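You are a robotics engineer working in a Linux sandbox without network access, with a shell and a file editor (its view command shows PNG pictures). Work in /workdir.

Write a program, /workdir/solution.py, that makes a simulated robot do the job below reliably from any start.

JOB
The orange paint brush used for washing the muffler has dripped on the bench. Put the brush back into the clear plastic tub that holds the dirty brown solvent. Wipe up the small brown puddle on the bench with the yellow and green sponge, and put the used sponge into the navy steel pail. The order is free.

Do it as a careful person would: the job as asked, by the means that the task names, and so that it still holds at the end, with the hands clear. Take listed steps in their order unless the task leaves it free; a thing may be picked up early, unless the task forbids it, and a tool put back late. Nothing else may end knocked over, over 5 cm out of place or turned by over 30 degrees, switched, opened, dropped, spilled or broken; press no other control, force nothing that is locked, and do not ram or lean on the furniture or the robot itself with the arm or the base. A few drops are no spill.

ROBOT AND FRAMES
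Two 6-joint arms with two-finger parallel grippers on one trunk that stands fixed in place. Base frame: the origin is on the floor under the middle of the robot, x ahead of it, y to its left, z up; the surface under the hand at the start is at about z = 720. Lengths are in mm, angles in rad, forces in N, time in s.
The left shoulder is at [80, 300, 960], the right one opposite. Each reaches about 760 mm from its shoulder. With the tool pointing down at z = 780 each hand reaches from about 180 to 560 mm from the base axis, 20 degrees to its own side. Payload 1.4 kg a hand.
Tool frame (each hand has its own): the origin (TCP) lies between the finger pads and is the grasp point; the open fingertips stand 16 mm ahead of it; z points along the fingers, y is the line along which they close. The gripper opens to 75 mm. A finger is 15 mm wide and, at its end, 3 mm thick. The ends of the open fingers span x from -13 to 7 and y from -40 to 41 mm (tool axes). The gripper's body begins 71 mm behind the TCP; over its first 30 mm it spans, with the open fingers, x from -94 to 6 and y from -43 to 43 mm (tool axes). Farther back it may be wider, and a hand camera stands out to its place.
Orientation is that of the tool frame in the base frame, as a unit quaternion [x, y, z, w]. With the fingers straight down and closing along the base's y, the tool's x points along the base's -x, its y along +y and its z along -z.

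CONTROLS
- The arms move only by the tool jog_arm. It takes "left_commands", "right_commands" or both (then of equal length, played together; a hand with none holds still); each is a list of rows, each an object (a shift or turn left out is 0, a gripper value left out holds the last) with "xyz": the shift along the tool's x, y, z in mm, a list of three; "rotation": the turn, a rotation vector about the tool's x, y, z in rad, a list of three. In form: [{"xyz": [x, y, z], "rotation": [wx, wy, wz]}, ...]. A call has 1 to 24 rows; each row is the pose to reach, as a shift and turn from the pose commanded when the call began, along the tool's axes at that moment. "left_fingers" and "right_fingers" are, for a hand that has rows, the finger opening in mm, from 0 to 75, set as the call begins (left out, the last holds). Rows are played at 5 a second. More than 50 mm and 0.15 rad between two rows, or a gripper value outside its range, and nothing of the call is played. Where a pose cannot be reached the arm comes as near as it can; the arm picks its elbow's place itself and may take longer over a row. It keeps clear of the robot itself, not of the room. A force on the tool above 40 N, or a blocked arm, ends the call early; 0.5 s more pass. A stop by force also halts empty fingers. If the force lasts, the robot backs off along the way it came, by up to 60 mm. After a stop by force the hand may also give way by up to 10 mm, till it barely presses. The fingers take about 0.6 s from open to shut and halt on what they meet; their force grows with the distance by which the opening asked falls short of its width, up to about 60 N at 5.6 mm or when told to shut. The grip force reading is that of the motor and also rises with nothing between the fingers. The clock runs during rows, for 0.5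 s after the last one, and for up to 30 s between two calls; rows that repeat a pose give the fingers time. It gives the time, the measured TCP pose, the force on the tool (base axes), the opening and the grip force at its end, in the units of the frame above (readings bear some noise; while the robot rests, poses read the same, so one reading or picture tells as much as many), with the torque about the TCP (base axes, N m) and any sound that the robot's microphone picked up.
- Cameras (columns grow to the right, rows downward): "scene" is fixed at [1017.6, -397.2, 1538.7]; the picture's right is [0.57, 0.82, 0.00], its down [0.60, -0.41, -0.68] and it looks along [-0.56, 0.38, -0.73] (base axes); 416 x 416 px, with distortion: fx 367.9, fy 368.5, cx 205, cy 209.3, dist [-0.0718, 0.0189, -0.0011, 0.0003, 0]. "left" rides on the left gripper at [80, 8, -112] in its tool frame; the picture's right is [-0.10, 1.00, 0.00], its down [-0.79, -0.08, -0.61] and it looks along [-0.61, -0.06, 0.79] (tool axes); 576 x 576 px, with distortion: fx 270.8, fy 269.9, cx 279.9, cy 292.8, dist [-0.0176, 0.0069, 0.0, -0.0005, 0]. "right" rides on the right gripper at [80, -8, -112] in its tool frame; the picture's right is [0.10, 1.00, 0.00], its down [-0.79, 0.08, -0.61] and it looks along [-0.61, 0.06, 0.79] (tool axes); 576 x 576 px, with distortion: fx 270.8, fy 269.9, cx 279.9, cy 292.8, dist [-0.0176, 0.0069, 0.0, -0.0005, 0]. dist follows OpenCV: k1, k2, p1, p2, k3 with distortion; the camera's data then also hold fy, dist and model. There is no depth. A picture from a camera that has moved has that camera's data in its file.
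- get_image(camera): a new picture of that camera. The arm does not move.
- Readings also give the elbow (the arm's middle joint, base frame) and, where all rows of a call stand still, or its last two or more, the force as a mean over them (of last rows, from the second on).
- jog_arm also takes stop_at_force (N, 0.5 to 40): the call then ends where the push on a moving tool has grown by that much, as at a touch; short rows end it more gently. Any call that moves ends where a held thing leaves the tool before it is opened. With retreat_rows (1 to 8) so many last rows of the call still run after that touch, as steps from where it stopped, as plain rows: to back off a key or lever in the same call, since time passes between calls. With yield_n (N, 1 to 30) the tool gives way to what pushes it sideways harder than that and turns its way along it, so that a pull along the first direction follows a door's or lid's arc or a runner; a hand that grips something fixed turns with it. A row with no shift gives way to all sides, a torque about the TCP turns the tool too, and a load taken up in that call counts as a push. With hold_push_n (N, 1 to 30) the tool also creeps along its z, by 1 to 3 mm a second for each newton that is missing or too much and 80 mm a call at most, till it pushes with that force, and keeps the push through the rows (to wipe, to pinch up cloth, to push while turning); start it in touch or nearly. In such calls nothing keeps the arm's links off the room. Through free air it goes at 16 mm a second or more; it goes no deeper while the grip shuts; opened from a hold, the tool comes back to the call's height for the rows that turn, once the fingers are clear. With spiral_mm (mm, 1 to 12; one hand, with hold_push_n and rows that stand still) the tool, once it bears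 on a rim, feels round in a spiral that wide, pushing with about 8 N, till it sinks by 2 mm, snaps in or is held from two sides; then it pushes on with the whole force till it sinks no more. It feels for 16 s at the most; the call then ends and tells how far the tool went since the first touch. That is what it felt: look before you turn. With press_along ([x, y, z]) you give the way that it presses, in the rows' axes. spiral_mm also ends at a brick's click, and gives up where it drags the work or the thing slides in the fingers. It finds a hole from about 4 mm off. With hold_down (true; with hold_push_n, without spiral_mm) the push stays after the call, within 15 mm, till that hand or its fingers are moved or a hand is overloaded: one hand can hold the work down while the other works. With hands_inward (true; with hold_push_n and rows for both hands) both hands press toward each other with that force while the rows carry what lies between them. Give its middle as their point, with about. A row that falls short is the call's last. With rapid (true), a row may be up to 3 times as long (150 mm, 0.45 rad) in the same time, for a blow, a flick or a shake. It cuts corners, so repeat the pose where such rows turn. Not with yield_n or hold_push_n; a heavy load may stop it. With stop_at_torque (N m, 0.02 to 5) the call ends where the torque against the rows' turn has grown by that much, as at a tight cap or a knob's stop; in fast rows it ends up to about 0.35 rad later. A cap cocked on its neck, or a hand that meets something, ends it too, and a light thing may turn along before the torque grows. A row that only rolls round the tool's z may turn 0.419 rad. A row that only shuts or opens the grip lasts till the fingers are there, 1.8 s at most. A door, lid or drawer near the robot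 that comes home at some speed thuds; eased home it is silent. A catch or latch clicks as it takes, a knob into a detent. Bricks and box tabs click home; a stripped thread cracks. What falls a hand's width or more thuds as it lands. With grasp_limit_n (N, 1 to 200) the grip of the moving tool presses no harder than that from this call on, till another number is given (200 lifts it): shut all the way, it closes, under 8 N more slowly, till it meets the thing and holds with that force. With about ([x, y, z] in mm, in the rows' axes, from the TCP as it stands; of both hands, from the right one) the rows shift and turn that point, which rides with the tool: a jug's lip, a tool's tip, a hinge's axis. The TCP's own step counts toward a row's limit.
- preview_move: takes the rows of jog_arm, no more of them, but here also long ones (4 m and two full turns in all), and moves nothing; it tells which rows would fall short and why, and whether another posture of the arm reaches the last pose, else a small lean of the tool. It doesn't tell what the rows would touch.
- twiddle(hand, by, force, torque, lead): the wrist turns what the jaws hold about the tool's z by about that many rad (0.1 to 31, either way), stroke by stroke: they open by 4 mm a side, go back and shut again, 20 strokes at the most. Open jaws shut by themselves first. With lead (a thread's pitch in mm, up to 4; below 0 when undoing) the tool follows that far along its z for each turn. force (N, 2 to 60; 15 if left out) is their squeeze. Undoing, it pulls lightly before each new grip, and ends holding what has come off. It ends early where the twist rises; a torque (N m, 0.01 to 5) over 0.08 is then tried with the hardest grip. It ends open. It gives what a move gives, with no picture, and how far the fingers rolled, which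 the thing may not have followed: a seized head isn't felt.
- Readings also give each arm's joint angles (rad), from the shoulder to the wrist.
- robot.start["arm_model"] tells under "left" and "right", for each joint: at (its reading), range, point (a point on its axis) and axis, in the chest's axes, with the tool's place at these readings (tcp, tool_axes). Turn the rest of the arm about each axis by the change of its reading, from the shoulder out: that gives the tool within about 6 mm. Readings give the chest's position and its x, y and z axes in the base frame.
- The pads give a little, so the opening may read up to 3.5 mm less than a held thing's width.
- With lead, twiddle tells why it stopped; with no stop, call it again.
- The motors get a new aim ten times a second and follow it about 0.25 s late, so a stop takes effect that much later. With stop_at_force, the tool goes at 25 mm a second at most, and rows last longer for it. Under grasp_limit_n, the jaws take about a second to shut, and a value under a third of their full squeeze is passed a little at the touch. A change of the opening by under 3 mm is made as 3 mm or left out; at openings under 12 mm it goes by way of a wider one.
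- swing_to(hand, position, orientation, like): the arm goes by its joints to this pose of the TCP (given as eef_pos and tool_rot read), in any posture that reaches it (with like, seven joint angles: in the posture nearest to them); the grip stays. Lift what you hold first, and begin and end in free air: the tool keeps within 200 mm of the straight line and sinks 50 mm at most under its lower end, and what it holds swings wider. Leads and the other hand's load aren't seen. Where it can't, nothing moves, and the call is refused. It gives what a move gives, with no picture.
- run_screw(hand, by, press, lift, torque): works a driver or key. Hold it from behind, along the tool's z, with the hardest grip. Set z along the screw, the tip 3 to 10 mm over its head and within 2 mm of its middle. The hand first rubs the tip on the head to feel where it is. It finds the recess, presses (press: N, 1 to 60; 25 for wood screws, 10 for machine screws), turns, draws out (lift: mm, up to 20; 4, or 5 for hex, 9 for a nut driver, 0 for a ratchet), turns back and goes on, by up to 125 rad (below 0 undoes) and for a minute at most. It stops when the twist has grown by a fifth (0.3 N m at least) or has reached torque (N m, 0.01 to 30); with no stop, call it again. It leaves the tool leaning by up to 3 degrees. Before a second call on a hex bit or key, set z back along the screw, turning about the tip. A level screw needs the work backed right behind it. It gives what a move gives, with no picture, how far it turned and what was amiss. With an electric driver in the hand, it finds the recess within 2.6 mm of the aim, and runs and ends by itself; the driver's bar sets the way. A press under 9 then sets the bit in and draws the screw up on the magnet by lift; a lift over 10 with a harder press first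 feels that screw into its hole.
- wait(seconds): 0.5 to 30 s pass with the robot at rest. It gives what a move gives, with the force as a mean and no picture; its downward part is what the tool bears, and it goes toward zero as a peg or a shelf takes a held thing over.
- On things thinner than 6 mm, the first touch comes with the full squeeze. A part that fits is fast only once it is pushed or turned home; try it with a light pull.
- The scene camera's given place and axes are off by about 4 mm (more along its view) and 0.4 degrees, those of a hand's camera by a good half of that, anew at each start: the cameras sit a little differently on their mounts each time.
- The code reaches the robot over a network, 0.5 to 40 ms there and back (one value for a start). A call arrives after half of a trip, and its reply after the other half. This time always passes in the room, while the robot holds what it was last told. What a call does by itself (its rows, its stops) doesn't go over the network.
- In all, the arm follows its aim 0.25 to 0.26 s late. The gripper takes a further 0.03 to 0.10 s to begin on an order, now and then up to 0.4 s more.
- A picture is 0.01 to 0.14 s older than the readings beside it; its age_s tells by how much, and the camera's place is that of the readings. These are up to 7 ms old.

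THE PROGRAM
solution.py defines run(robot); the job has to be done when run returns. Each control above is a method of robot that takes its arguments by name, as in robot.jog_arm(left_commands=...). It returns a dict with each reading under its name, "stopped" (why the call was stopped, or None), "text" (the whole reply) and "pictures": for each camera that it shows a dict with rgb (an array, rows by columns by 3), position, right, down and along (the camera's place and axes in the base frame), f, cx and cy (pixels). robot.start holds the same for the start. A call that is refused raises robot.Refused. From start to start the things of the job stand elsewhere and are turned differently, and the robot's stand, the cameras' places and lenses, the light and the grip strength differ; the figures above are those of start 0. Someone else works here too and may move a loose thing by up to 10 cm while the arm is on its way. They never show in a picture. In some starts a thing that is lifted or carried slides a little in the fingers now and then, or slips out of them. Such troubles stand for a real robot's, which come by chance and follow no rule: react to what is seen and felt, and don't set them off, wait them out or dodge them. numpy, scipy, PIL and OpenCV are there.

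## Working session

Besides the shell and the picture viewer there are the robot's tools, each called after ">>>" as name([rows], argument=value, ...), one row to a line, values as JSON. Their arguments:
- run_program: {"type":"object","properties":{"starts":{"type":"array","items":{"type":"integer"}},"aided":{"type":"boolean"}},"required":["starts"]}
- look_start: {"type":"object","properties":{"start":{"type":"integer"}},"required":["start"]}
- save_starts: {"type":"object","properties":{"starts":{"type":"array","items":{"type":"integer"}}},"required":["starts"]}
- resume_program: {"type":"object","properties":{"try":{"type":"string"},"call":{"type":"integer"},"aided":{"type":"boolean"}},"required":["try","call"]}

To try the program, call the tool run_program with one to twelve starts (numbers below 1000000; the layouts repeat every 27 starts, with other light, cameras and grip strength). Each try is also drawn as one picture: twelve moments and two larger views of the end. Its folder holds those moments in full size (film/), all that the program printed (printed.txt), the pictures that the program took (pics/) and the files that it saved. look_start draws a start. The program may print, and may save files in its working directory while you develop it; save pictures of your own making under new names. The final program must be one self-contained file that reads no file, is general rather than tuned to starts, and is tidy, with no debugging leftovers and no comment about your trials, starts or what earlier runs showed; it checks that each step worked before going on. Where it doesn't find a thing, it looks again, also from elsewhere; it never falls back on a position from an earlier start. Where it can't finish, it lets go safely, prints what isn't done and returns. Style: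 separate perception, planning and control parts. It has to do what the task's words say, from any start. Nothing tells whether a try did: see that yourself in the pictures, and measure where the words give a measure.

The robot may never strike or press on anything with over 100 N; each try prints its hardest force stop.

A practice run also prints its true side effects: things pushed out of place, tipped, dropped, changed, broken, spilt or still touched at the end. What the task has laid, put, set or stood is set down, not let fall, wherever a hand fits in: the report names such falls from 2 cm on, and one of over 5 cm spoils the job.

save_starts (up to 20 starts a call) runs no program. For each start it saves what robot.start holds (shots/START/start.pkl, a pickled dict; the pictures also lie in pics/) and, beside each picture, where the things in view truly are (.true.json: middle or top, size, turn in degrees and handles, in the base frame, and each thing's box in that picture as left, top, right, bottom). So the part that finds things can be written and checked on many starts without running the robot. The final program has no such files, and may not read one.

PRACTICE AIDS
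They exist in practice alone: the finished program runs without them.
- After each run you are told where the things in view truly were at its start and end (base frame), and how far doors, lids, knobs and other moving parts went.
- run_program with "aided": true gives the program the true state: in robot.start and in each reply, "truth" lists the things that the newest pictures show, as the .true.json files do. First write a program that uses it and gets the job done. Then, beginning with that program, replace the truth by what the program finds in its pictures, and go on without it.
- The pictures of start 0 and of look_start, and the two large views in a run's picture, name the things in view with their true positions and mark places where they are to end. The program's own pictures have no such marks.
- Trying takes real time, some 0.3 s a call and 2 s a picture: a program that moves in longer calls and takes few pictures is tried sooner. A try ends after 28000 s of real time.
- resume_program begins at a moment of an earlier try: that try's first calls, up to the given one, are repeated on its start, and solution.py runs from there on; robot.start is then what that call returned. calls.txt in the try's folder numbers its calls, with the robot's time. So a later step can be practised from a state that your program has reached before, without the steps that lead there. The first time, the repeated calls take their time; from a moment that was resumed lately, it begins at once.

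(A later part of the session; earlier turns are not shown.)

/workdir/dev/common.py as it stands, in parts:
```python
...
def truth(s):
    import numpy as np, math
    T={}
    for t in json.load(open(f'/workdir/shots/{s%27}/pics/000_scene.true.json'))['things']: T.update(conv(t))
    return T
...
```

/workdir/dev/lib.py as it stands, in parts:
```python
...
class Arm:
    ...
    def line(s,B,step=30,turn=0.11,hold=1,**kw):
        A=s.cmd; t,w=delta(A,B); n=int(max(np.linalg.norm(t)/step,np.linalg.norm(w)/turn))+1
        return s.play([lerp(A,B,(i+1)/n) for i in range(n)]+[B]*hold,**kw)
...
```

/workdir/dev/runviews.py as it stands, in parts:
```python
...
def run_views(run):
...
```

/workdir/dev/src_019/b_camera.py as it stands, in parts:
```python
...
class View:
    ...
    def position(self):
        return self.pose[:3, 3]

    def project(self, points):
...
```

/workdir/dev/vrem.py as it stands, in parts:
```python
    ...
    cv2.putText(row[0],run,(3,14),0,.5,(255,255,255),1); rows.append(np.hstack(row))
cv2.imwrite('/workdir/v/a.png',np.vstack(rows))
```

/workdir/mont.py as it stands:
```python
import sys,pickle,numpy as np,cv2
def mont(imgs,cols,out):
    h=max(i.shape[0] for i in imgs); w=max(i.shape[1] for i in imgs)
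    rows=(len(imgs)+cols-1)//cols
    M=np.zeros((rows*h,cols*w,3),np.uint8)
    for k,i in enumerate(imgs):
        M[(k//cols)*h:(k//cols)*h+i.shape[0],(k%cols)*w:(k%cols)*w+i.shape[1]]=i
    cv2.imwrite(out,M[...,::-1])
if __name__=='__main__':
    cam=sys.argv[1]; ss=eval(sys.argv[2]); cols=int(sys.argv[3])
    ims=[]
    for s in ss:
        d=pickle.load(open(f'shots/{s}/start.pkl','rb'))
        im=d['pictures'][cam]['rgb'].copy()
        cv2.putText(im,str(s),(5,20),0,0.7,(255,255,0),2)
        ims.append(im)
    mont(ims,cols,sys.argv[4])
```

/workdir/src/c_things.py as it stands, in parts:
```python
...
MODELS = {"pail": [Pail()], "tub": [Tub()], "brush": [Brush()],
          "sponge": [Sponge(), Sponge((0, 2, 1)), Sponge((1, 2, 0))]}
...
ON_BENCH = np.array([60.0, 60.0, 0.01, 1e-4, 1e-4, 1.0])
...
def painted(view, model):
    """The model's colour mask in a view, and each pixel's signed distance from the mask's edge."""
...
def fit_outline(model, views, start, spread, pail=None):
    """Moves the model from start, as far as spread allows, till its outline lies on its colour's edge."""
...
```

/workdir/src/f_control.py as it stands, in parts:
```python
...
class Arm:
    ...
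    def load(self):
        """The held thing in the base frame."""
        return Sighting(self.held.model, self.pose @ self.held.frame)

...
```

```bash
cd /workdir && cat dev/dbg.py; cat dev/stat.py; cat dev/sum.sh; ls runs | tail -20
```

```text
import pickle,traceback,time as _time
np.set_printoptions(precision=1,suppress=True,linewidth=250)
def say(*a):
    with open('log.txt','a') as f: print(*a,file=f)
_T={'t':0,'pics':0,'calls':0,'truth':{}}
def _conv(t):
    n=t['name']
    for k in ('sponge','brush','tub','pail'):
        if k in n: return k
_play=Arm.play
def play(A,poses,**o):
    t0=_time.time()
    try: _play(A,poses,**o)
    finally:
        r=A.reading;h=A.hand; _T['t']=r.get('time',0)
        who=[f.name for f in traceback.extract_stack()[-5:-1]]
        say('   ',h[0],'t%.1f'%r.get('time',0),'>'.join(who),'n%d'%len(poses),'R%.1f'%(_time.time()-t0),'pos',A.pose[:3,3],'err',A.pose[:3,3]-A.aim[:3,3],'F',r[h+'_wrist_force'],'w',r[h+'_width'],'g',r[h+'_grip_force'],(r['stopped'] or '')[:150],[l for l in r['text'].split('\n') if not l.startswith(('time:','left_','right_','chest','stopped','truth')) and 'joints allow' not in l] or '')
Arm.play=play
class _Robot:
    def __init__(s,r): s.r=r
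    def __getattr__(s,k): return getattr(s.r,k)
    def get_image(s,camera):
        t0=_time.time(); r=s.r.get_image(camera=camera); _T['pics']+=1; _T['gi']=_time.time()-t0
        _T['truth']={_conv(t):t for t in r.get('truth',[]) if _conv(t)}
        return r
def _d(s): return '%s y%.0f a%.2f s%.2f e%.1f'%(s.place,np.degrees(yaw_of(s.frame)),s.agree,s.seen,s.error)
_look=Lookout.look
def look(L,camera):
    t0=_time.time(); v=_look(L,camera); T=_T['truth']; A=L.arms.get(camera)
    say('  LOOK',_T['pics'],camera,'R%.1f/%.1f'%(_T['gi'],_time.time()-t0),' | '.join(n+' '+_d(s)+(' d%s'%(s.place[:2]-T[n]['centre'][:2]) if n in T else '') for n,s in v.found.items()))
    if A is not None and A.held is not None:
        n=A.held.model.name; f=A.held.frame
        say('      held',n,f[:3,3],'pitch %.1f'%np.degrees(np.arcsin(f[2,0])),'load',A.load.place,'truth',{k:x for k,x in T.get(n,{}).items() if k in('centre','yaw','tilt','size')})
    v.truth=T
    return v
Lookout.look=look
def _trace(C,names):
    for n in names:
        def w(f,n=n):
            def g(*a,**k):
                say('>>',n,*[x for x in a[1:] if isinstance(x,str)],'t%.0f'%_T['t'])
                try: r=f(*a,**k)
                except Exception as e:
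                    say('<<',n,'EXC',type(e).__name__,e)
                    if C is Job: _T.setdefault('sb',[]).append(str(e)[:70])
                    raise
                if C is Job: say('<<',n,r)
                return r
            return g
        setattr(C,n,w(getattr(C,n)))
_trace(Job,['survey','return_brush','wipe_puddle','bin_sponge','restore_pail','clear_hands'])
_trace(Worker,['take','lay','drag_sponge','wipe','lean_brush','move_pail','lower_sponge'])
def _res(name,fmt):
    f=globals()[name]
    def g(*a,**k):
        r=f(*a,**k); say('  =',name,fmt(r,*a)); return r
    globals()[name]=g
_res('find_anyhow',lambda r,*a:r and (_d(r),'pitch %.0f'%np.degrees(np.arcsin(r.frame[2,0])),_T['truth'].get(a[0])))
_res('puddle_remains',lambda r,*a:None if r is None else len(r))
_res('find_puddle',lambda r,*a:None if r is None else (len(r),r.mean(0),np.ptp(r,axis=0)))
_res('sponge_in_pail',lambda r,*a:r)
_wp=WipingPlan.__init__
def _wi(P,*a):
    _wp(P,*a)
    if traceback.extract_stack()[-2].name=="wipe_puddle": say("  = wiping",len(a[3]),"share %.2f"%P.share,[round(np.linalg.norm((m.tool-m.path[0])[:3,3])) for m in P.strokes])
WipingPlan.__init__=_wi
_ci=Worker.close_in
def close_in(W,name,plan):
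    def p():
        t=_time.time(); m=plan(); say('  plan',name,m and (m.hand,m.tool[:3,3],'lean %.0f'%np.degrees(np.arccos(min(1,-m.tool[2,2]))),'cost %.1f'%m.cost),'%.1fs'%(_time.time()-t)); return m
    return _ci(W,name,p)
Worker.close_in=close_in
_run=run
def run(robot):
    t=_time.time(); J=[]; _init=Job.__init__
    def init(s,r): J.append(s); _init(s,r)
    Job.__init__=init
    try: _run(_Robot(robot))
    finally:
        print('t%.0f real%.0f pics%d'%(_T['t'],_time.time()-t,_T['pics']),_T.get('sb',''))
        V=J[0].lookout.views
        pickle.dump([dict(camera=v.camera,pose=v.pose,given=v.given,lens=v.lens,distortion=v.distortion,focal=v.focal,joints=v.joints,open=np.packbits(v.open),truth=getattr(v,'truth',{}),found={n:s.frame for n,s in v.found.items()}) for v in V],open('views.pkl','wb'))
import glob,re,numpy as np,sys
rows=[]
for f in sorted(glob.glob('runs/*/log.txt')):
    if f[5:8]<(sys.argv[1] if len(sys.argv)>1 else '012'): continue
    for l in open(f):
        m=re.match(r'\s+LOOK (\d+) (\w+)',l)
        if not m: continue
        for s in re.finditer(r'(pail|tub|brush|sponge) \[([^\]]*)\] y\S+ a(\S+) s(\S+) e(\S+) d\[([^\]]*)\]',l):
            d=np.array(s[6].split(),float)
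            rows.append((f[5:-8],int(m[1]),'scene' if m[2]=='scene' else 'hand',s[1],float(s[3]),float(s[4]),float(s[5]),np.hypot(*d)))
print(len(rows))
for n in('pail','tub','brush','sponge'):
  for c in('scene','hand'):
    R=[r for r in rows if r[3]==n and r[2]==c]
    if not R: continue
    A=np.array([r[4:] for r in R]); good=A[:,3]<15
    print(n,c,len(R),'good: agree pct',np.percentile(A[good,0],[2,10,50]).round(2),'err pct',np.percentile(A[good,2],[50,90,98]).round(1),'d pct',np.percentile(A[good,3],[50,90]).round(1))
    seen=set()
    for r in R:
        if r[7]>=15 and (r[0],round(r[7]/8)) not in seen: seen.add((r[0],round(r[7]/8))); print('     BAD',r[0],r[1],'a%.2f s%.2f e%.1f d%.0f'%r[4:])
for d in /workdir/runs/$1*/; do echo "== $d"; grep -E '^>>|EXC|^  =|plan ' $d/log.txt | grep -vE '^>> (return_brush|wipe_puddle|bin_sponge|restore_pail)|<< (return_brush|wipe_puddle|bin_sponge|restore_pail)' | sed 's/array//g; s/, {.name.*//; s/  */ /g; s/[()'"'"']//g; s/ [0-9.]*s$//' | tr '\n' ';' | cut -c1-${2:-2500}; echo; done
019_start124
019_start129
019_start130
019_start131
019_start133
020_start139
020_start145
020_start146
020_start150
020_start157
020_start158
021_start136
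021_start138
021_start140
021_start142
021_start144
021_start147
021_start148
021_start151
021_start156
```

```bash
cd /workdir && ls runs/021_136 | head -30; grep -n -i "sponge" runs/021_136/log.txt | cut -c1-260 | head -80
```

```text
ls: cannot access 'runs/021_136': No such file or directory
grep: runs/021_136/log.txt: No such file or directory
```

```bash
cd /workdir && ls runs/021_start136 | head -30; awk '/>> wipe_puddle/{f=1} f' runs/021_start136/log.txt | cut -c1-300 | head -120
```

```text
calls.txt
film
film.png
log.txt
pics
printed.txt
solution.py
views.pkl
>> wipe_puddle t103
>> take sponge t103
  plan sponge ('left', array([563.6,  38.3, 747.2]), 'lean 15', 'cost 1.5') 0.4s
    l t105.7 close_in>close_in>open_to>fingers n3 R7.4 pos [401.5 239.2 896.8] err [-0.2  0.7 -2.9] F [2.8, -0.6, 0.4] w 74.6 g 0.0  
    l t110.0 close_in>close_in>travel>swing n19 R12.4 pos [527.7  64.9 846.6] err [1.9 2.4 4.4] F [-5.9, 1.5, 0.0] w 74.6 g 0.1  
  LOOK 28 scene R3.0/3.0 pail [ 594.4 -153.3  720. ] y127 a1.00 s1.00 e4.0 d[-14.6   4.7] | sponge [561.1  48.2 736. ] y-89 a0.99 s0.75 e5.9 d[-16.9   6.2]
    l t111.5 close_in>close_in>travel>swing n4 R4.7 pos [552.9  47.5 834. ] err [2.6 2.3 4.8] F [-10.3, 2.9, -0.6] w 74.6 g 0.1  
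  LOOK 29 left R2.5/3.2 sponge [563.7  43.6 736. ] y-91 a0.73 s1.00 e2.0 d[-14.3   1.6]
  plan sponge ('left', array([563.7,  44.9, 747.2]), 'lean 15', 'cost 1.5') 0.4s
    l t113.8 close_in>close_in>travel>swing n3 R8.8 pos [564.5  45.5 782.6] err [0.8 0.6 3.4] F [-13.7, 4.2, -0.1] w 74.6 g 0.1  
  LOOK 30 left R3.8/4.8 sponge [564.4  43.8 736. ] y-89 a0.80 s0.82 e1.5 d[-13.6   1.8]
    l t115.8 __enter__>lowered>follow>slide n3 R9.7 pos [564.8  44.9 756.3] err [ 1.3  0.4 -2.6] F [13.8, -5.0, -2.1] w 74.8 g 0.4  
    l t117.0 __enter__>lowered>follow>slide n3 R8.6 pos [566.2  44.2 750.5] err [ 3.1 -0.5  0.7] F [2.8, -0.7, 0.1] w 74.8 g 0.1  
    l t122.9 fetch_sponge>g>take>fingers n3 R61.0 pos [562.2  42.6 753.9] err [-0.9 -2.2  4.1] F [-5.4, 1.0, 1.3] w 2.8 g 17.3  
    l t124.4 g>take>open_to>fingers n3 R13.9 pos [561.2  42.2 755.6] err [-1.9 -2.6  5.8] F [-4.7, 0.8, 1.3] w 74.8 g 0.1  
    l t126.0 __exit__>lowered>nudge>slide n5 R12.1 pos [559.6  43.7 775.8] err [-3.4 -1.1 -7.5] F [-1.7, 1.3, -1.4] w 74.8 g 0.1  
<< take EXC Setback the fingers have missed the sponge
<< wipe_puddle EXC Setback the fingers have missed the sponge
>> wipe_puddle t126
  LOOK 31 scene R2.2/2.3 pail [ 597.4 -155.4  720. ] y132 a0.99 s1.00 e4.1 d[-11.6   2.6] | sponge [610.2  45.9 736. ] y89 a0.97 s0.72 e5.6 d[-12.8   4.9]
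>> take sponge t126
  plan sponge ('left', array([606.8,  45.8, 750.5]), 'lean 16', 'cost 5.0') 0.4s
    l t127.6 close_in>close_in>travel>swing n3 R6.0 pos [591.7  54.6 824.4] err [-1.5  2.5 -8.1] F [8.2, -1.9, -0.2] w 74.8 g 0.0  
  LOOK 32 left R2.6/3.3 sponge [611.2  41.9 736. ] y90 a0.76 s1.00 e2.0 d[-11.8   0.9]
    l t129.6 close_in>close_in>travel>swing n3 R5.7 pos [606.4  44.4 787.9] err [-1.4  2.7  5.4] F [-11.7, 4.4, -1.2] w 74.8 g 0.0  
  LOOK 33 left R2.4/3.5 sponge [612.9  42.  736. ] y91 a0.78 s1.00 e1.7 d[-10.1   1. ]
    l t131.8 __enter__>lowered>follow>slide n4 R7.9 pos [611.7  40.3 767.6] err [0.9 1.1 7.5] F [-2.7, 2.0, 1.2] w 74.8 g 0.0  
    l t133.1 __enter__>lowered>follow>slide n4 R9.2 pos [608.9  41.7 741.1] err [ 0.3  1.  -1.9] F [7.4, -2.0, -0.6] w 74.8 g 0.1  
    l t138.7 fetch_sponge>g>take>fingers n3 R47.4 pos [610.5  39.3 748.5] err [ 1.9 -1.4  5.5] F [-4.1, 1.2, 0.5] w 18.8 g 6.8  
    l t140.4 __exit__>lowered>nudge>slide n6 R15.2 pos [608.2  41.3 788.4] err [-0.3  0.6 -0.9] F [-9.2, 3.4, 0.4] w 12.6 g 6.4  
  LOOK 34 left R4.7/5.4 
      held sponge [-5.  0. 12.] pitch -10.8 load [611.   44.2 774.7] truth {'centre': [630.0, 41.0, 772.0]}
<< wipe_puddle False
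>> wipe_puddle t140
  = wiping 1784 share 1.00 [88, 64, 64]
>> wipe t140
    l t143.1 g>wipe>travel>swing n5 R20.9 pos [567.6  39.6 794.1] err [ -1.9   3.5 -15.1] F [15.1, -6.3, -2.2] w 12.6 g 5.9  
  LOOK 35 scene R2.9/2.9 pail [ 598.4 -156.9  720. ] y133 a0.99 s0.95 e4.2 d[-10.6   1.1]
    l t144.7 g>wipe>travel>swing n5 R13.7 pos [522.9  41.5 821.4] err [-0.9  3.  -7.4] F [8.4, -3.4, -0.9] w 12.6 g 5.8  
  LOOK 36 scene R2.7/2.7 pail [ 598.6 -156.7  720. ] y139 a0.99 s1.00 e4.2 d[-10.4   1.3]
    l t146.9 g>wipe>travel>swing n8 R20.9 pos [393.2  79.6 775.3] err [-0.6  3.5 -5.4] F [5.4, -1.6, -1.4] w 11.0 g 7.6  
  LOOK 37 left R4.4/5.2 
      held sponge [-5.  0. 12.] pitch -10.8 load [396.8  80.9 763.3] truth {'centre': [414.0, 68.0, 753.0]}
    l t148.8 __enter__>lowered>follow>slide n3 R18.4 pos [397.   74.1 772. ] err [2.5 1.6 2.8] F [1.3, 0.1, 0.5] w 11.0 g 8.1  
    l t150.6 __enter__>lowered>follow>slide n6 R18.6 pos [393.2  76.  748.7] err [ 2.   1.6 14.8] F [0.2, 1.4, 5.2] w 10.8 g 7.5  
    l t152.9 g>wipe>haul>slide n9 R28.7 pos [434.9   8.4 749.7] err [-2.9  8.6 15.8] F [-10.5, 6.7, 3.8] w 10.8 g 6.6  
    l t153.9 wipe>haul>nudge>slide n2 R11.1 pos [441.3  -0.2 750.4] err [-1.   7.7 16.5] F [-11.3, 8.3, 4.1] w 10.8 g 7.1  
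    l t156.4 g>wipe>haul>slide n10 R24.7 pos [409.6  58.1 744.7] err [ 15.8 -17.9  10.8] F [5.6, -3.9, 2.7] w 11.0 g 7.9  
    l t157.5 wipe>haul>nudge>slide n3 R11.7 pos [398.   76.2 744.5] err [ 16.6 -19.8  10.6] F [4.2, -4.5, 3.6] w 11.0 g 8.1  
    l t158.7 wipe_puddle>g>wipe>slide n3 R11.2 pos [399.4  68.7 747.6] err [ 8.1 -5.7 13.7] F [-3.8, 2.6, 3.6] w 11.0 g 7.7  
    l t160.6 __exit__>lowered>nudge>slide n7 R18.0 pos [387.   76.5 785. ] err [-4.2  2.  -6.5] F [0.1, -0.5, -2.4] w 11.0 g 7.6  
    l t162.2 g>wipe>travel>swing n5 R12.8 pos [445.   38.  787.4] err [-0.5  0.3  2.7] F [-6.4, 3.8, 0.5] w 11.0 g 7.6  
  LOOK 38 scene R4.4/4.4 pail [ 599.  -157.3  720. ] y139 a0.99 s1.00 e4.2 d[-10.    0.7]
    l t163.2 g>wipe>travel>swing n2 R8.3 pos [456.9  28.9 783.7] err [1.2 0.2 3. ] F [-11.9, 6.7, 0.1] w 11.0 g 7.6  
  LOOK 39 left R3.6/4.4 
      held sponge [-5.  0. 12.] pitch -10.8 load [459.4  30.  771.4] truth {'centre': [470.0, 19.0, 759.0]}
    l t165.3 __enter__>lowered>follow>slide n4 R18.3 pos [453.7  29.6 763.5] err [-0.9  1.2  2.8] F [2.8, -0.3, 0.2] w 11.0 g 7.2  
    l t166.9 __enter__>lowered>follow>slide n5 R14.1 pos [455.4  28.7 749.4] err [-1.3  1.2 15.5] F [-6.9, 3.9, 4.1] w 10.8 g 6.9  
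    l t168.8 g>wipe>haul>slide n7 R18.4 pos [437.5  68.1 744.7] err [ 13.7 -16.   10.8] F [6.4, -4.1, 2.4] w 11.0 g 7.7  
    l t169.9 wipe>haul>nudge>slide n3 R10.0 pos [427.5  84.3 744.7] err [ 14.  -17.7  10.8] F [4.3, -3.8, 3.6] w 11.0 g 7.9  
    l t172.3 g>wipe>haul>slide n9 R22.0 pos [452.4  36.  750.1] err [-3.4  7.4 16.2] F [-11.7, 7.2, 4.2] w 10.8 g 8.0  
    l t173.2 wipe>haul>nudge>slide n2 R10.5 pos [460.5  26.7 751.8] err [ 1.1  5.2 17.9] F [-12.0, 7.8, 3.6] w 10.8 g 7.7  
    l t174.2 wipe_puddle>g>wipe>slide n2 R7.9 pos [455.3  29.4 743.8] err [-1.4  1.9  9.9] F [12.1, -5.1, 4.4] w 10.8 g 6.9  
    l t176.1 __exit__>lowered>nudge>slide n7 R18.1 pos [455.4  29.7 783.4] err [-1.3  2.2 -7.7] F [1.3, 0.0, -1.6] w 11.0 g 7.3  
    l t177.7 g>wipe>travel>swing n5 R12.9 pos [390.5  36.  778.9] err [ 1.5 -0.3 -1.8] F [5.4, -2.5, -1.1] w 11.0 g 7.6  
  LOOK 40 left R2.8/3.5 
      held sponge [-5.  0. 12.] pitch -10.8 load [397.3  37.2 768.1] truth {'centre': [427.0, 15.0, 768.0]}
    l t179.8 __enter__>lowered>follow>slide n4 R15.2 pos [385.8  40.2 765.3] err [-1.7  3.6 -0.3] F [3.8, -1.3, 0.0] w 10.8 g 7.2  
    l t181.3 __enter__>lowered>follow>slide n5 R13.7 pos [387.4  38.8 750.2] err [-3.4  6.1 13.2] F [-5.7, 4.9, 5.6] w 10.8 g 6.9  
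    l t183.3 g>wipe>haul>slide n7 R16.7 pos [418.1 -11.2 750.5] err [-2.9  7.9 13.5] F [-7.7, 5.5, 4.5] w 10.8 g 6.8  
    l t184.2 wipe>haul>nudge>slide n2 R9.1 pos [422.2 -18.9 751. ] err [-3.   7.4 14. ] F [-8.9, 7.7, 4.5] w 10.8 g 7.2  
    l t186.4 g>wipe>haul>slide n8 R16.8 pos [402.4  18.4 747.2] err [ 13.4 -17.9  10.2] F [4.4, -4.1, 2.3] w 11.0 g 7.7  
    l t187.5 wipe>haul>nudge>slide n3 R8.6 pos [391.5  37.3 747.2] err [ 13.9 -18.1  10.2] F [3.8, -3.9, 2.8] w 11.0 g 7.4  
    l t188.6 wipe_puddle>g>wipe>slide n3 R10.1 pos [394.   30.  750.8] err [ 3.2 -2.7 13.8] F [-4.7, 3.0, 4.3] w 10.8 g 7.7  
    l t190.6 __exit__>lowered>nudge>slide n7 R16.5 pos [386.9  35.7 784.8] err [-3.9  3.  -7.9] F [-0.2, -0.5, -2.8] w 11.0 g 7.9  
<< wipe_puddle False
>> wipe_puddle t191
    l t192.7 views_of>view_from>travel>swing n8 R17.1 pos [447.9  44.9 856.2] err [ -3.6  -0.6 -10.4] F [0.1, -1.2, -2.0] w 11.0 g 7.4  
  LOOK 41 scene R1.9/2.0 pail [ 600.  -158.8  720. ] y138 a0.98 s1.00 e4.4 d[-9.  -0.8]
    l t193.9 views_of>view_from>travel>swing n3 R9.6 pos [460.1  49.9 876.7] err [-3.7 -0.4 -8.4] F [-0.7, -0.1, -1.6] w 11.0 g 7.5  
  LOOK 42 left R2.5/3.3 pail [ 603.2 -163.1  720. ] y140 a0.98 s0.57 e3.9 d[-5.8 -5.1] | tub [399.7 252.3 720. ] y9 a1.00 s0.30 e3.0 d[-6.3  2.3]
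      held sponge [-5.  0. 12.] pitch -10.8 load [466.3  48.4 865.6] truth {'centre': [473.0, 32.0, 853.0]}
    l t196.3 views_of>view_from>travel>swing n5 R18.2 pos [448.8  37.6 878.1] err [-0.   2.5 -6.1] F [3.7, -1.7, 0.0] w 11.0 g 7.5  
  LOOK 43 scene R2.2/2.3 pail [ 600.5 -158.9  720. ] y139 a0.98 s1.00 e4.4 d[-8.5 -0.9]
    l t198.2 views_of>view_from>travel>swing n6 R14.2 pos [432.7  15.6 878. ] err [-0.1  1.5 -6. ] F [10.2, -7.6, 0.3] w 11.0 g 7.6  
  LOOK 44 scene R1.9/2.0 pail [ 600.2 -159.   720. ] y138 a0.98 s1.00 e4.4 d[-8.8 -1. ]
    l t200.0 views_of>view_from>travel>swing n6 R14.0 pos [419.5  -7.5 879.1] err [ 0.2  2.8 -6. ] F [-0.1, 0.7, -2.6] w 11.0 g 7.8  
  LOOK 45 left R2.9/3.7 pail [ 606.4 -158.3  720. ] y153 a0.99 s0.42 e4.1 d[-2.6 -0.3]
      held sponge [-5.  0. 12.] pitch -10.8 load [422.9 -13.1 868. ] truth {'centre': [421.0, -17.0, 853.0]}
  = puddle_remains 0
<< wipe_puddle True
>> bin_sponge t200
>> lay t200
    l t202.5 g>lay>travel>swing n3 R17.8 pos [400.9 -18.9 860.6] err [ 1.6 -0.4  5.4] F [2.8, -2.4, 1.2] w 11.0 g 7.6  
  LOOK 46 scene R2.0/2.1 pail [ 601.7 -159.2  720. ] y156 a0.98 s1.00 e4.4 d[-7.3 -1.2]
    l t203.9 g>lay>travel>swing n4 R10.4 pos [370.5 -24.8 821. ] err [0.4 0.7 4.2] F [-7.9, 9.9, 0.1] w 11.0 g 7.8  
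  LOOK 47 scene R2.8/2.8 pail [ 600.9 -159.2  720. ] y156 a0.98 s1.00 e4.4 d[-8.1 -1.2]
    l t205.3 g>lay>travel>swing n4 R11.0 pos [341.3 -29.1 785.6] err [ 2.  -1.7  4.9] F [3.1, -3.2, -1.1] w 11.0 g 7.9  
  LOOK 48 left R3.5/4.3 
      held sponge [-5.  0. 12.] pitch -10.8 load [342.3 -31.7 773.1] truth {'centre': [342.0, -31.0, 760.0]}
    l t207.6 __enter__>lowered>follow>slide n4 R18.4 pos [340.9 -27.5 767.2] err [ 3.6 -1.8  8.4] F [1.8, -0.9, 1.6] w 10.8 g 6.8  
    l t208.9 __enter__>lowered>follow>slide n4 R11.0 pos [343.3 -27.  752.7] err [ 7.5 -1.4 16. ] F [-1.9, 3.8, 4.4] w 10.8 g 7.5  
    l t210.5 g>lay>open_to>fingers n3 R11.9 pos [347.8 -25.4 753.4] err [12.1  0.2 16.7] F [3.8, -1.5, 5.6] w 74.8 g 0.0  
    l t212.4 __exit__>lowered>nudge>slide n7 R13.5 pos [335.9 -19.4 782.3] err [ 0.2  6.3 -8.6] F [1.8, -0.6, -1.8] w 75.0 g 0.1  
    l t213.8 g>lay>rise>slide n4 R3.5 pos [337.3 -20.4 828.1] err [ 1.6  5.2 -7.7] F [0.7, 0.1, -3.0] w 75.0 g 0.1  
  LOOK 49 left R2.8/3.7 sponge [303.9 -27.5 736. ] y108 a0.84 s0.83 e2.0 d[-8.1  3.5]
<< bin_sponge False
>> bin_sponge t214
>> move_pail t214
  plan pail ('right', array([ 538.5, -175.5,  855.2]), 'lean 25', 'cost 0.0') 0.0s
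    l t218.3 use>park>travel>swing n15 R12.1 pos [321.2 339.4 923.5] err [ 1.2 -0.6 -1.5] F [3.1, 0.6, 0.7] w 75.0 g 0.1  
    r t219.7 close_in>close_in>open_to>fingers n3 R4.1 pos [ 322.5 -340.4  924.1] err [ 0.5  1.4 -1.8] F [0.2, -0.7, -1.0] w 30.4 g 0.1  
    r t222.2 close_in>close_in>travel>swing n10 R6.8 pos [ 538.9 -175.8  954.3] err [ 0.4 -0.3  1. ] F [-5.9, -1.6, -2.8] w 30.4 g 0.0  
  LOOK 50 right R2.0/3.0 pail [ 602.  -158.3  720. ] y137 a0.99 s0.82 e2.1 d[-7.  -0.3]
    r t224.4 close_in>close_in>travel>swing n3 R5.9 pos [ 540.7 -174.9  909.4] err [ 1.1 -0.4  6.2] F [2.4, 1.4, 2.5] w 30.4 g 0.0  
  LOOK 51 right R2.3/3.3 pail [ 602.  -158.2  720. ] y138 a0.98 s0.73 e2.0 d[-7.  -0.2]
    r t227.2 __enter__>lowered>follow>slide n6 R6.7 pos [ 539.4 -174.7  870.8] err [ 1.  -0.7  6.8] F [-0.3, -1.3, 1.9] w 30.4 g 0.1  
    r t228.3 __enter__>lowered>follow>slide n3 R2.8 pos [ 540.2 -173.8  856. ] err [ 1.6 -0.1  7.5] F [1.4, -0.3, 1.9] w 30.4 g 0.1  
    r t231.1 g>move_pail>haul>slide n11 R7.9 pos [ 472.4 -191.5  850.4] err [9.2 2.9 1.9] F [6.9, 0.8, 0.0] w 30.4 g 0.1  
    r t232.2 move_pail>haul>nudge>slide n3 R4.0 pos [ 465.8 -192.8  852.7] err [12.   4.   4.3] F [5.9, 0.8, 0.1] w 30.4 g 0.0  
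```

```bash
cd /workdir && cat dev/runviews.py; cat pn.py; ls dev
```

```text
import sys; sys.path.insert(0,'/workdir/dev'); from data import *; exec(load('abcde'))
np.set_printoptions(precision=2,suppress=True,linewidth=200)
def run_views(run):
    d=glob.glob(f'/workdir/runs/{run.replace("_","_start")}')[0]
    fs=sorted(glob.glob(d+'/pics/*.png'),key=lambda f:int(f.split('/')[-1].split('_')[0])); D=pickle.load(open(d+'/views.pkl','rb')); V=[]
    for i,x in enumerate(D):
        f=fs[i] if i>2 else [g for g in fs[:3] if x['camera'] in g.split('/')[-1]][0]
        v=View.__new__(View); v.__dict__.update(x); v.rgb=np.ascontiguousarray(cv2.imread(f)[...,::-1]); v.open=np.unpackbits(x['open']).reshape(v.rgb.shape[:2]); v.colours=None; v.masks={}
        v.found={n:Sighting(MODELS[n][0],f) for n,f in v.found.items()}
        V.append(v)
    return V
def checks(run):
    d=glob.glob(f'/workdir/runs/{run.replace("_","_start")}')[0]; out=[]; L=[]
    import re
    for l in open(d+'/log.txt'):
        m=re.match(r'\s+LOOK (\d+) (left|right)',l)
        if m: L.append(int(m[1])+2)
        if l.startswith('>> wipe_puddle'): L=[]
        if '= puddle_remains' in l and 'None' not in l: out.append((L,l.split()[-1]))
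    return out
def survey_things(V):
    T={}
    for v in V[:9]:
        if v.camera!='scene': T.update(v.found)
    return T
def puddle_of(V):
    class B: margin=staticmethod(lambda p:np.where((p[:,0]>330)&(p[:,0]<650)&(np.abs(p[:,1])<200),9.,-9.))
    return find_puddle(V[:9],list(survey_things(V).values()),B)
import sys,glob,cv2,numpy as np
from mont import mont
# pn.py SIZE run:look,look ...   (look numbers as in log.txt; f<k> = film frame)
S=int(sys.argv[1]); ims=[]
for a in sys.argv[2:]:
    run,ks=a.split(':'); d=glob.glob(f'runs/{run.replace("_","_start")}')[0]
    fs=sorted(glob.glob(d+'/pics/*.png'),key=lambda f:int(f.split('/')[-1].split('_')[0]))[2:]; fl=sorted(glob.glob(d+'/film/*'))
    for k in ks.split(','):
        f=fl[int(k[1:])] if k[0]=='f' else fs[int(k)]
        im=cv2.resize(cv2.imread(f)[...,::-1],(S,S),interpolation=cv2.INTER_AREA); im=(255*(im/255.)**.7).astype(np.uint8).copy(); cv2.putText(im,run[4:]+' '+k+' '+f.split('/')[-1][:-4],(4,14),0,.5,(255,255,0),1); ims.append(im)
mont(ims,min(len(ims),1600//S),'v/a.png')
ba.py
bafit.py
cam.py
camerr.py
col.py
common.py
data.py
dbg.py
e1.py
e2.py
e3.py
e4.py
e5.py
e6.py
e7.py
exp.py
lib.py
meas.py
mon.sh
mosaic.py
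pail1.py
reach1.py
rt.py
runviews.py
sc108.pkl
sc109.pkl
sc110.pkl
sc111.pkl
sc112.pkl
sc113.pkl
sc114.pkl
sc115.pkl
sc116.pkl
sc117.pkl
sc118.pkl
sc119.pkl
sc120.pkl
sc121.pkl
sc122.pkl
sc123.pkl
sc124.pkl
sc125.pkl
sc126.pkl
sc127.pkl
sc128.pkl
sc129.pkl
sc130.pkl
sc131.pkl
sc132.pkl
sc133.pkl
sc134.pkl
scenes.py
shape.py
src_019
stat.py
sum.sh
t118.py
tcal.py
tdet.py
tdrag.py
tfirm.py
tlow.py
tplan.py
tpud.py
ttub.py
twipe.py
vis.py
vrem.py
vwipe.py
x1.py
```

```bash
cd /workdir && cat > dev/vgrasp.py <<'E'
import sys; sys.path.insert(0,'/workdir/dev'); sys.path.insert(0,'/workdir')
from runviews import *
from mont import mont
ims=[]
for a in sys.argv[1:]:
    run,ks=a.split(':'); V=run_views(run)
    for k in map(int,ks.split(',')):
        v=V[k+2]; im=(255*(v.rgb/255.)**.6).astype(np.uint8); S=2
        im=cv2.resize(im,None,fx=S,fy=S,interpolation=cv2.INTER_CUBIC)
        m=painted(v,MODELS['sponge'][0])[0]
        for c in cv2.findContours(cv2.resize(m,None,fx=S,fy=S,interpolation=0),cv2.RETR_EXTERNAL,cv2.CHAIN_APPROX_NONE)[0]: cv2.drawContours(im,[c],-1,(255,0,255),1)
        if 'sponge' in v.found:
            c=v.project(v.found['sponge'].corners)*S+.5
            for i in range(8):
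                for j in range(i):
                    if bin(i^j).count('1')==1: cv2.line(im,tuple(c[i].astype(int)),tuple(c[j].astype(int)),(0,255,255),1)
            x,y=c.mean(0).astype(int)
        else: x,y=576,576
        x=np.clip(x,400,752);y=np.clip(y,400,752)
        im=im[y-400:y+400,x-400:x+400].copy(); cv2.putText(im,f'{run} {k}',(4,14),0,.5,(255,255,0),1); ims.append(im)
mont(ims,2,'/workdir/v/a.png')
E
OMP_NUM_THREADS=1 python3 dev/vgrasp.py 021_136:29,30,32,33
```

```text
(no output)
```

View /workdir/v/a.png

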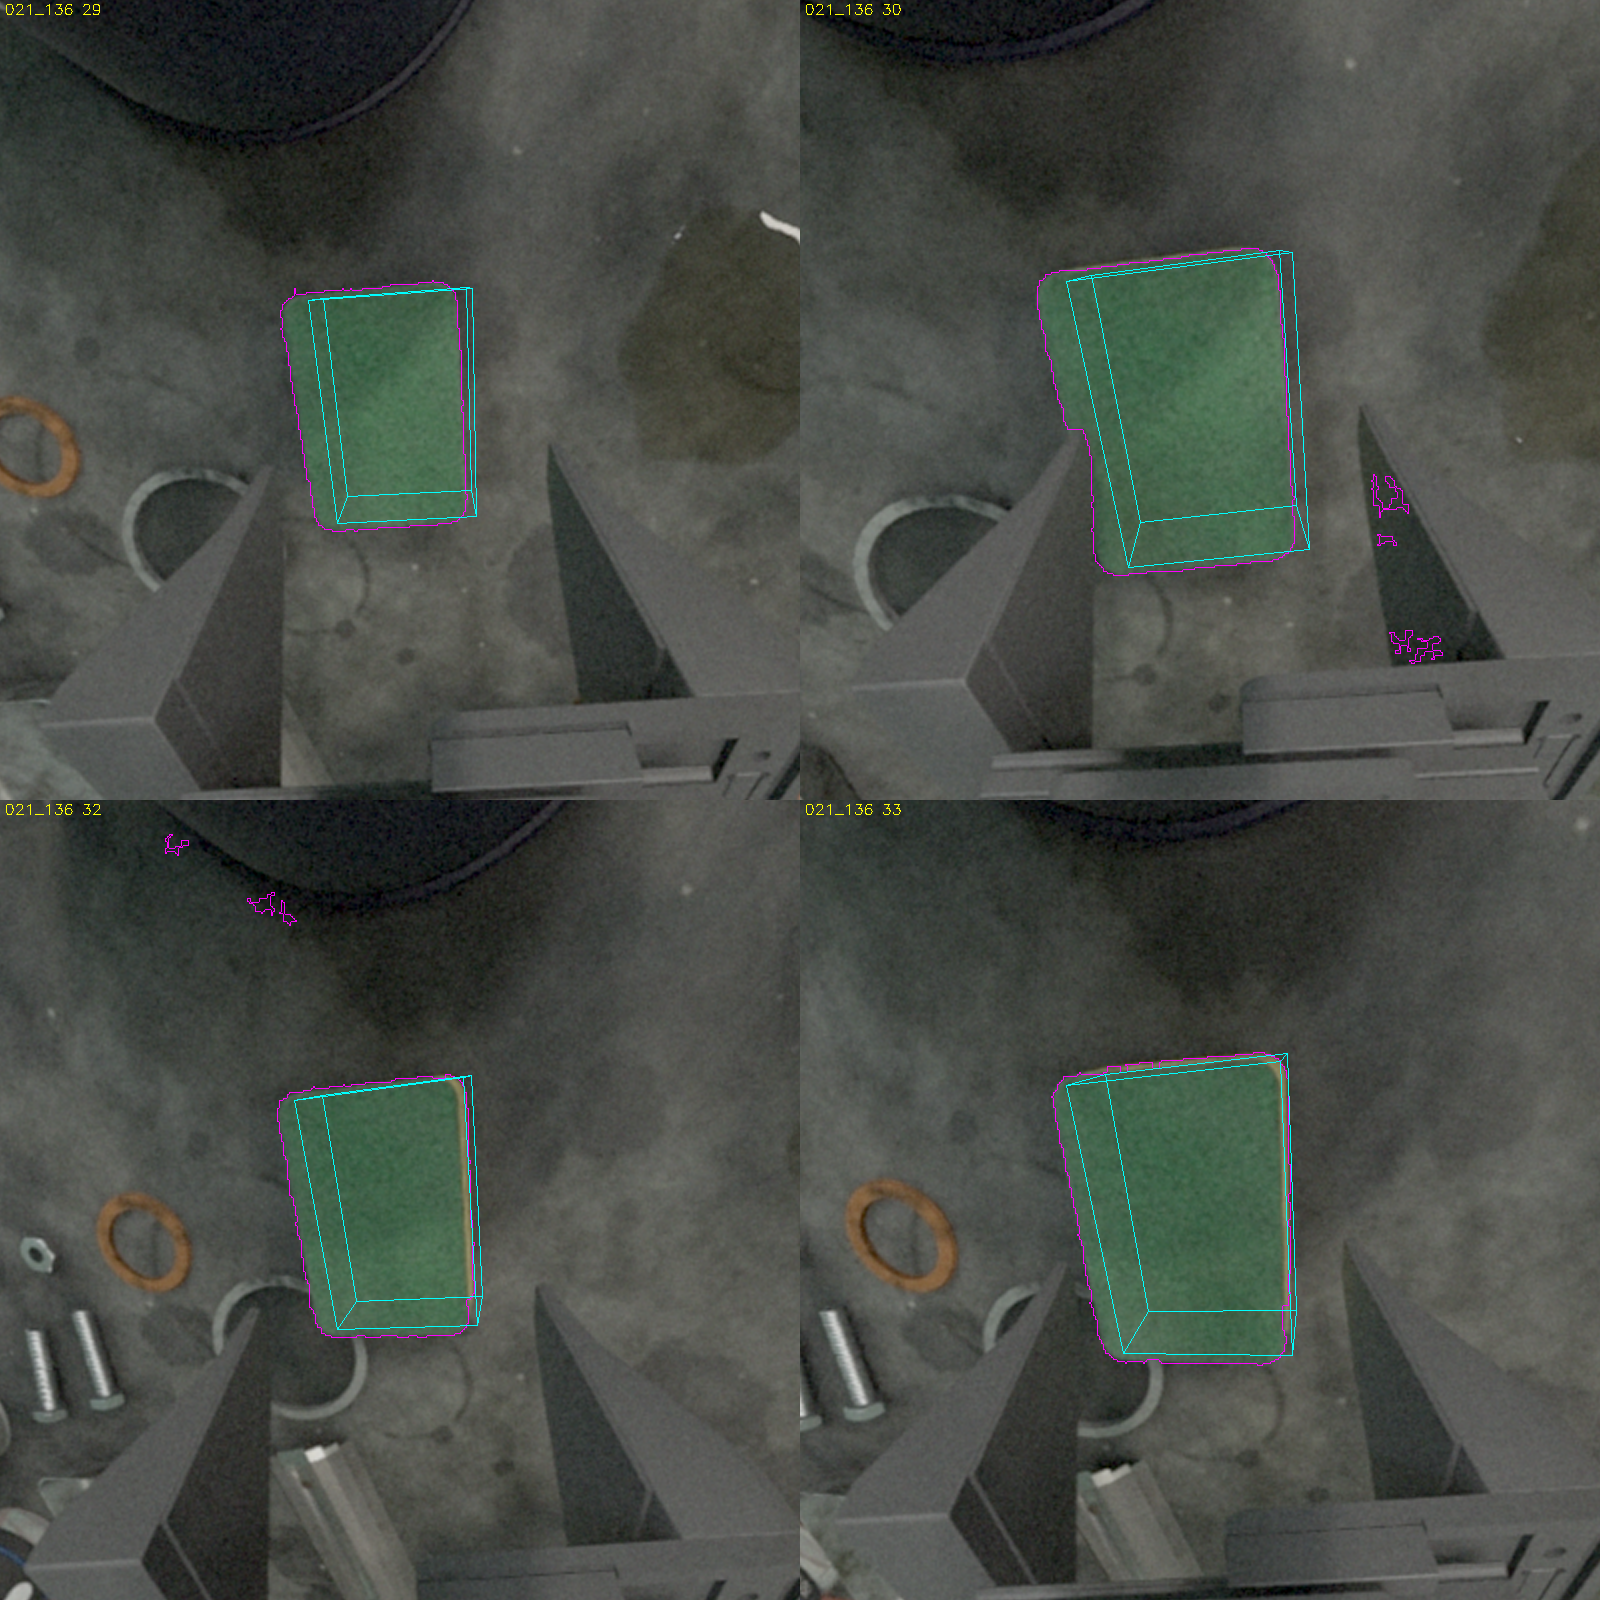

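```bash
cd /workdir && cat > dev/tg.py <<'E'
import sys; sys.path.insert(0,'/workdir/dev'); sys.path.insert(0,'/workdir')
from runviews import *
import json
for run in sys.argv[1:]:
    V=run_views(run); print(run)
    for k,v in enumerate(V):
        if v.camera!='scene' and 'sponge' in v.found and v.position[2]<930:
            m=MODELS['sponge'][0]; f=v.found['sponge'].frame
            a=fit_outline(m,[v],f,ON_BENCH)
            b=fit_outline(m,[v],f,np.array([60,60,30,1e-4,1e-4,1.]))
            t=v.truth.get('sponge',{})
            if a and b: print(' ',k-2,v.camera,'cam',v.position,'then',f[:3,3],'now',a.place,'%.2f'%a.agree,'free z',b.place,'%.2f'%b.agree,t.get('centre'),t.get('size'))
E
OMP_NUM_THREADS=1 python3 dev/tg.py 021_136 021_138 021_140 021_142 021_144 021_147; python3 - <<'E'
import glob,json,collections
S=collections.Counter()
for f in glob.glob('/workdir/shots/*/pics/*scene.true.json'):
    d=json.load(open(f))
    for t in (d if isinstance(d,list) else d.get('things',[])):
        if 'sponge' in t['name']: S[tuple(t.get('size',()))]+=1
print(S)
E
```

```text
021_136
  10 right cam [ 275.75 -162.12  922.81] then [566.49  44.04 736.  ] now [571.63  43.69 736.  ] 1.00 free z [570.06  42.88 737.01] 1.00 [578.0, 42.0, 736.0] None
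  11 right cam [ 276.58 -160.84  879.45] then [567.63  44.61 736.  ] now [572.19  44.16 736.  ] 0.96 free z [583.7   50.1  729.91] 0.99 [578.0, 42.0, 736.0] None
  12 right cam [ 271.81 -166.84  878.06] then [568.39  44.98 736.  ] now [572.83  44.4  736.  ] 0.86 free z [588.74  52.67 727.75] 0.98 [578.0, 42.0, 736.0] None
  22 left cam [332.54  92.05 889.48] then [565.23  43.65 736.  ] now [572.23  41.48 736.  ] 1.00 free z [563.85  45.43 742.89] 0.99 [578.0, 42.0, 736.0] None
  23 left cam [326.48  97.44 885.16] then [564.65  44.06 736.  ] now [573.06  41.22 736.  ] 1.00 free z [574.98  40.33 734.41] 1.00 [578.0, 42.0, 736.0] None
  30 left cam [554.78  -5.45 904.34] then [564.38  43.85 736.  ] now [569.15  42.31 736.  ] 0.77 free z [570.16  41.73 743.86] 1.00 [578.0, 42.0, 736.0] None
  33 left cam [573.1  -13.06 906.46] then [612.88  42.05 736.  ] now [617.16  41.14 736.  ] 0.76 free z [614.67  40.01 744.52] 0.99 [623.0, 41.0, 736.0] None
  56 right cam [ 344.15 -128.23  898.45] then [305.49 -31.33 736.  ] now [305.37 -31.37 736.  ] 0.82 free z [306.3  -34.03 743.57] 0.99 [312.0, -31.0, 736.0] None
021_138
  8 right cam [ 379.36 -198.78  886.51] then [657.2   61.88 736.  ] now [659.11  68.15 736.  ] 0.87 free z [673.64  80.57 726.64] 0.97 [657.0, 58.0, 736.0] None
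  9 right cam [ 373.28 -199.52  882.35] then [656.36  61.29 736.  ] now [658.83  67.86 736.  ] 0.89 free z [670.75  78.06 728.6 ] 0.92 [657.0, 58.0, 736.0] None
  13 right cam [427.82  94.4  881.42] then [656.29  60.53 736.  ] now [657.44  65.86 736.  ] 0.94 free z [651.21  68.36 741.31] 1.00 [657.0, 58.0, 736.0] None
  14 right cam [425.44  94.53 921.11] then [656.28  60.57 736.  ] now [657.31  65.79 736.  ] 0.88 free z [649.28  69.07 744.45] 1.00 [657.0, 58.0, 736.0] None
  15 left cam [437.03 139.41 901.66] then [656.18  61.61 736.  ] now [657.78  65.38 736.  ] 0.95 free z [653.23  68.32 740.45] 1.00 [657.0, 58.0, 736.0] None
  16 left cam [439.2  137.55 854.83] then [656.98  62.12 736.  ] now [659.04  65.46 736.  ] 0.99 free z [665.32  61.05 731.42] 0.97 [657.0, 58.0, 736.0] None
  17 left cam [427.3  139.75 847.79] then [657.59  60.78 736.  ] now [660.47  63.6  736.  ] 0.99 free z [671.24  57.43 728.98] 1.00 [657.0, 58.0, 736.0] None
  24 left cam [507.91  53.9  864.96] then [653.6  65.4 736. ] now [656.33  67.47 736.  ] 0.93 free z [653.73  67.02 739.51] 0.98 [657.0, 58.0, 736.0] None
  25 left cam [508.75  53.62 816.36] then [654.54  65.25 736.  ] now [657.13  67.26 736.  ] 0.91 free z [656.4   67.17 736.69] 0.91 [657.0, 58.0, 736.0] None
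  39 left cam [450.18 178.81 857.24] then [443.24  24.55 736.  ] now [445.5   25.92 736.  ] 0.94 free z [445.61  28.59 739.39] 0.95 [444.0, 20.0, 736.0] None
  48 right cam [446.75 -70.51 914.56] then [444.07  25.67 736.  ] now [444.61  26.03 736.  ] 0.87 free z [445.15  22.48 742.32] 0.94 [444.0, 20.0, 736.0] None
021_140
  18 right cam [411.62 -83.21 882.79] then [621.91  48.57 736.  ] now [627.06  42.15 736.  ] 1.00 free z [623.86  39.22 739.21] 1.00 [612.0, 57.0, 736.0] None
  19 right cam [406.6  -82.89 926.7 ] then [621.11  48.32 736.  ] now [626.55  42.06 736.  ] 1.00 free z [622.94  38.78 740.42] 0.99 [612.0, 57.0, 736.0] None
  21 left cam [408.5   91.12 928.71] then [621.27  45.13 736.  ] now [626.53  40.27 736.  ] 1.00 free z [623.56  41.09 739.51] 1.00 [612.0, 57.0, 736.0] None
  29 left cam [547.26 172.33 881.91] then [624.88  42.98 736.  ] now [626.38  40.34 736.  ] 0.87 free z [624.98  44.34 741.83] 0.98 [612.0, 57.0, 736.0] None
  30 left cam [556.59 165.98 830.71] then [627.52  43.02 736.  ] now [627.26  40.29 736.  ] 0.96 free z [626.11  42.76 738.93] 0.98 [612.0, 57.0, 736.0] None
  39 left cam [404.89 105.53 865.2 ] then [399.35 -47.16 736.  ] now [397.58 -47.81 736.  ] 0.94 free z [397.61 -44.95 739.61] 0.98 [385.0, -39.0, 736.0] None
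  46 right cam [ 405.45 -156.76  903.49] then [398.36 -49.26 736.  ] now [397.76 -49.5  736.  ] 0.91 free z [397.83 -52.06 742.  ] 1.00 [385.0, -39.0, 736.0] None
021_142
  8 left cam [ 267.56 -107.75  910.62] then [577.63  55.53 736.  ] now [577.21  54.58 736.  ] 0.99 free z [576.09  53.72 736.81] 0.99 [576.0, 59.0, 736.0] None
  9 left cam [ 271.65 -113.72  867.39] then [578.46  52.07 736.  ] now [577.78  51.24 736.  ] 0.87 free z [595.95  67.77 726.06] 0.98 [576.0, 59.0, 736.0] None
  10 left cam [ 270.15 -103.87  859.48] then [578.62  53.22 736.  ] now [578.02  52.5  736.  ] 0.94 free z [580.94  54.39 734.45] 0.94 [576.0, 59.0, 736.0] None
  17 left cam [448.88  62.41 897.76] then [577.1   56.28 736.  ] now [575.93  54.77 736.  ] 0.88 free z [572.69  54.59 742.3 ] 0.99 [576.0, 59.0, 736.0] None
  18 left cam [455.87  67.95 859.99] then [577.14  56.13 736.  ] now [576.04  54.7  736.  ] 0.94 free z [573.74  54.84 739.78] 1.00 [576.0, 59.0, 736.0] None
  30 left cam [333.86  91.68 896.1 ] then [361.77 -32.95 736.  ] now [360.82 -34.01 736.  ] 0.93 free z [360.83 -31.27 740.68] 0.98 [360.0, -31.0, 736.0] None
  37 right cam [ 397.75 -138.19  903.03] then [362.14 -35.71 736.  ] now [362.03 -35.76 736.  ] 0.92 free z [362.95 -38.13 741.9 ] 0.99 [360.0, -31.0, 736.0] None
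021_144
  26 right cam [392.71  55.86 881.74] then [615.14  62.76 736.  ] now [615.64  61.32 736.  ] 0.99 free z [610.88  62.42 739.82] 1.00 [614.0, 64.0, 736.0] None
  27 right cam [390.28  56.96 925.24] then [615.01  63.23 736.  ] now [615.08  61.7  736.  ] 0.98 free z [609.68  62.69 741.71] 1.00 [614.0, 64.0, 736.0] None
  32 left cam [409.05  62.44 888.66] then [614.8   62.69 736.  ] now [615.31  61.85 736.  ] 0.99 free z [611.94  62.39 739.44] 0.99 [614.0, 64.0, 736.0] None
  33 left cam [407.36  66.08 880.41] then [614.76  62.01 736.  ] now [615.19  61.48 736.  ] 1.00 free z [613.43  61.87 737.62] 1.00 [614.0, 64.0, 736.0] None
  42 right cam [497.37 -32.39 849.32] then [616.08  62.95 736.  ] now [615.35  61.87 736.  ] 0.94 free z [613.49  60.31 738.82] 0.98 [614.0, 64.0, 736.0] None
  43 right cam [499.8  -30.44 807.73] then [616.23  63.29 736.  ] now [615.71  62.39 736.  ] 0.90 free z [615.31  62.13 736.39] 0.90 [614.0, 64.0, 736.0] None
  60 right cam [ 401.46 -155.27  845.39] then [402.95   3.24 736.  ] now [402.57   2.8  736.  ] 0.94 free z [402.43   1.29 737.64] 0.96 [400.0, 5.0, 736.0] None
  68 right cam [ 408.84 -104.96  903.99] then [402.63   1.73 736.  ] now [402.29   1.6  736.  ] 0.90 free z [402.56  -1.09 742.33] 0.99 [400.0, 5.0, 736.0] None
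021_147
  20 left cam [544.4  124.45 903.73] then [535.98 211.53 736.  ] now [534.5  207.69 736.  ] 0.88 free z [534.78 205.79 742.57] 0.99 [525.0, 222.0, 736.0] None
  40 right cam [407.21 -87.3  916.29] then [415.3   -3.06 736.  ] now [414.3   -3.75 736.  ] 0.82 free z [415.07  -6.37 743.9 ] 0.98 [411.0, 7.0, 736.0] None
Counter({(): 40})
```

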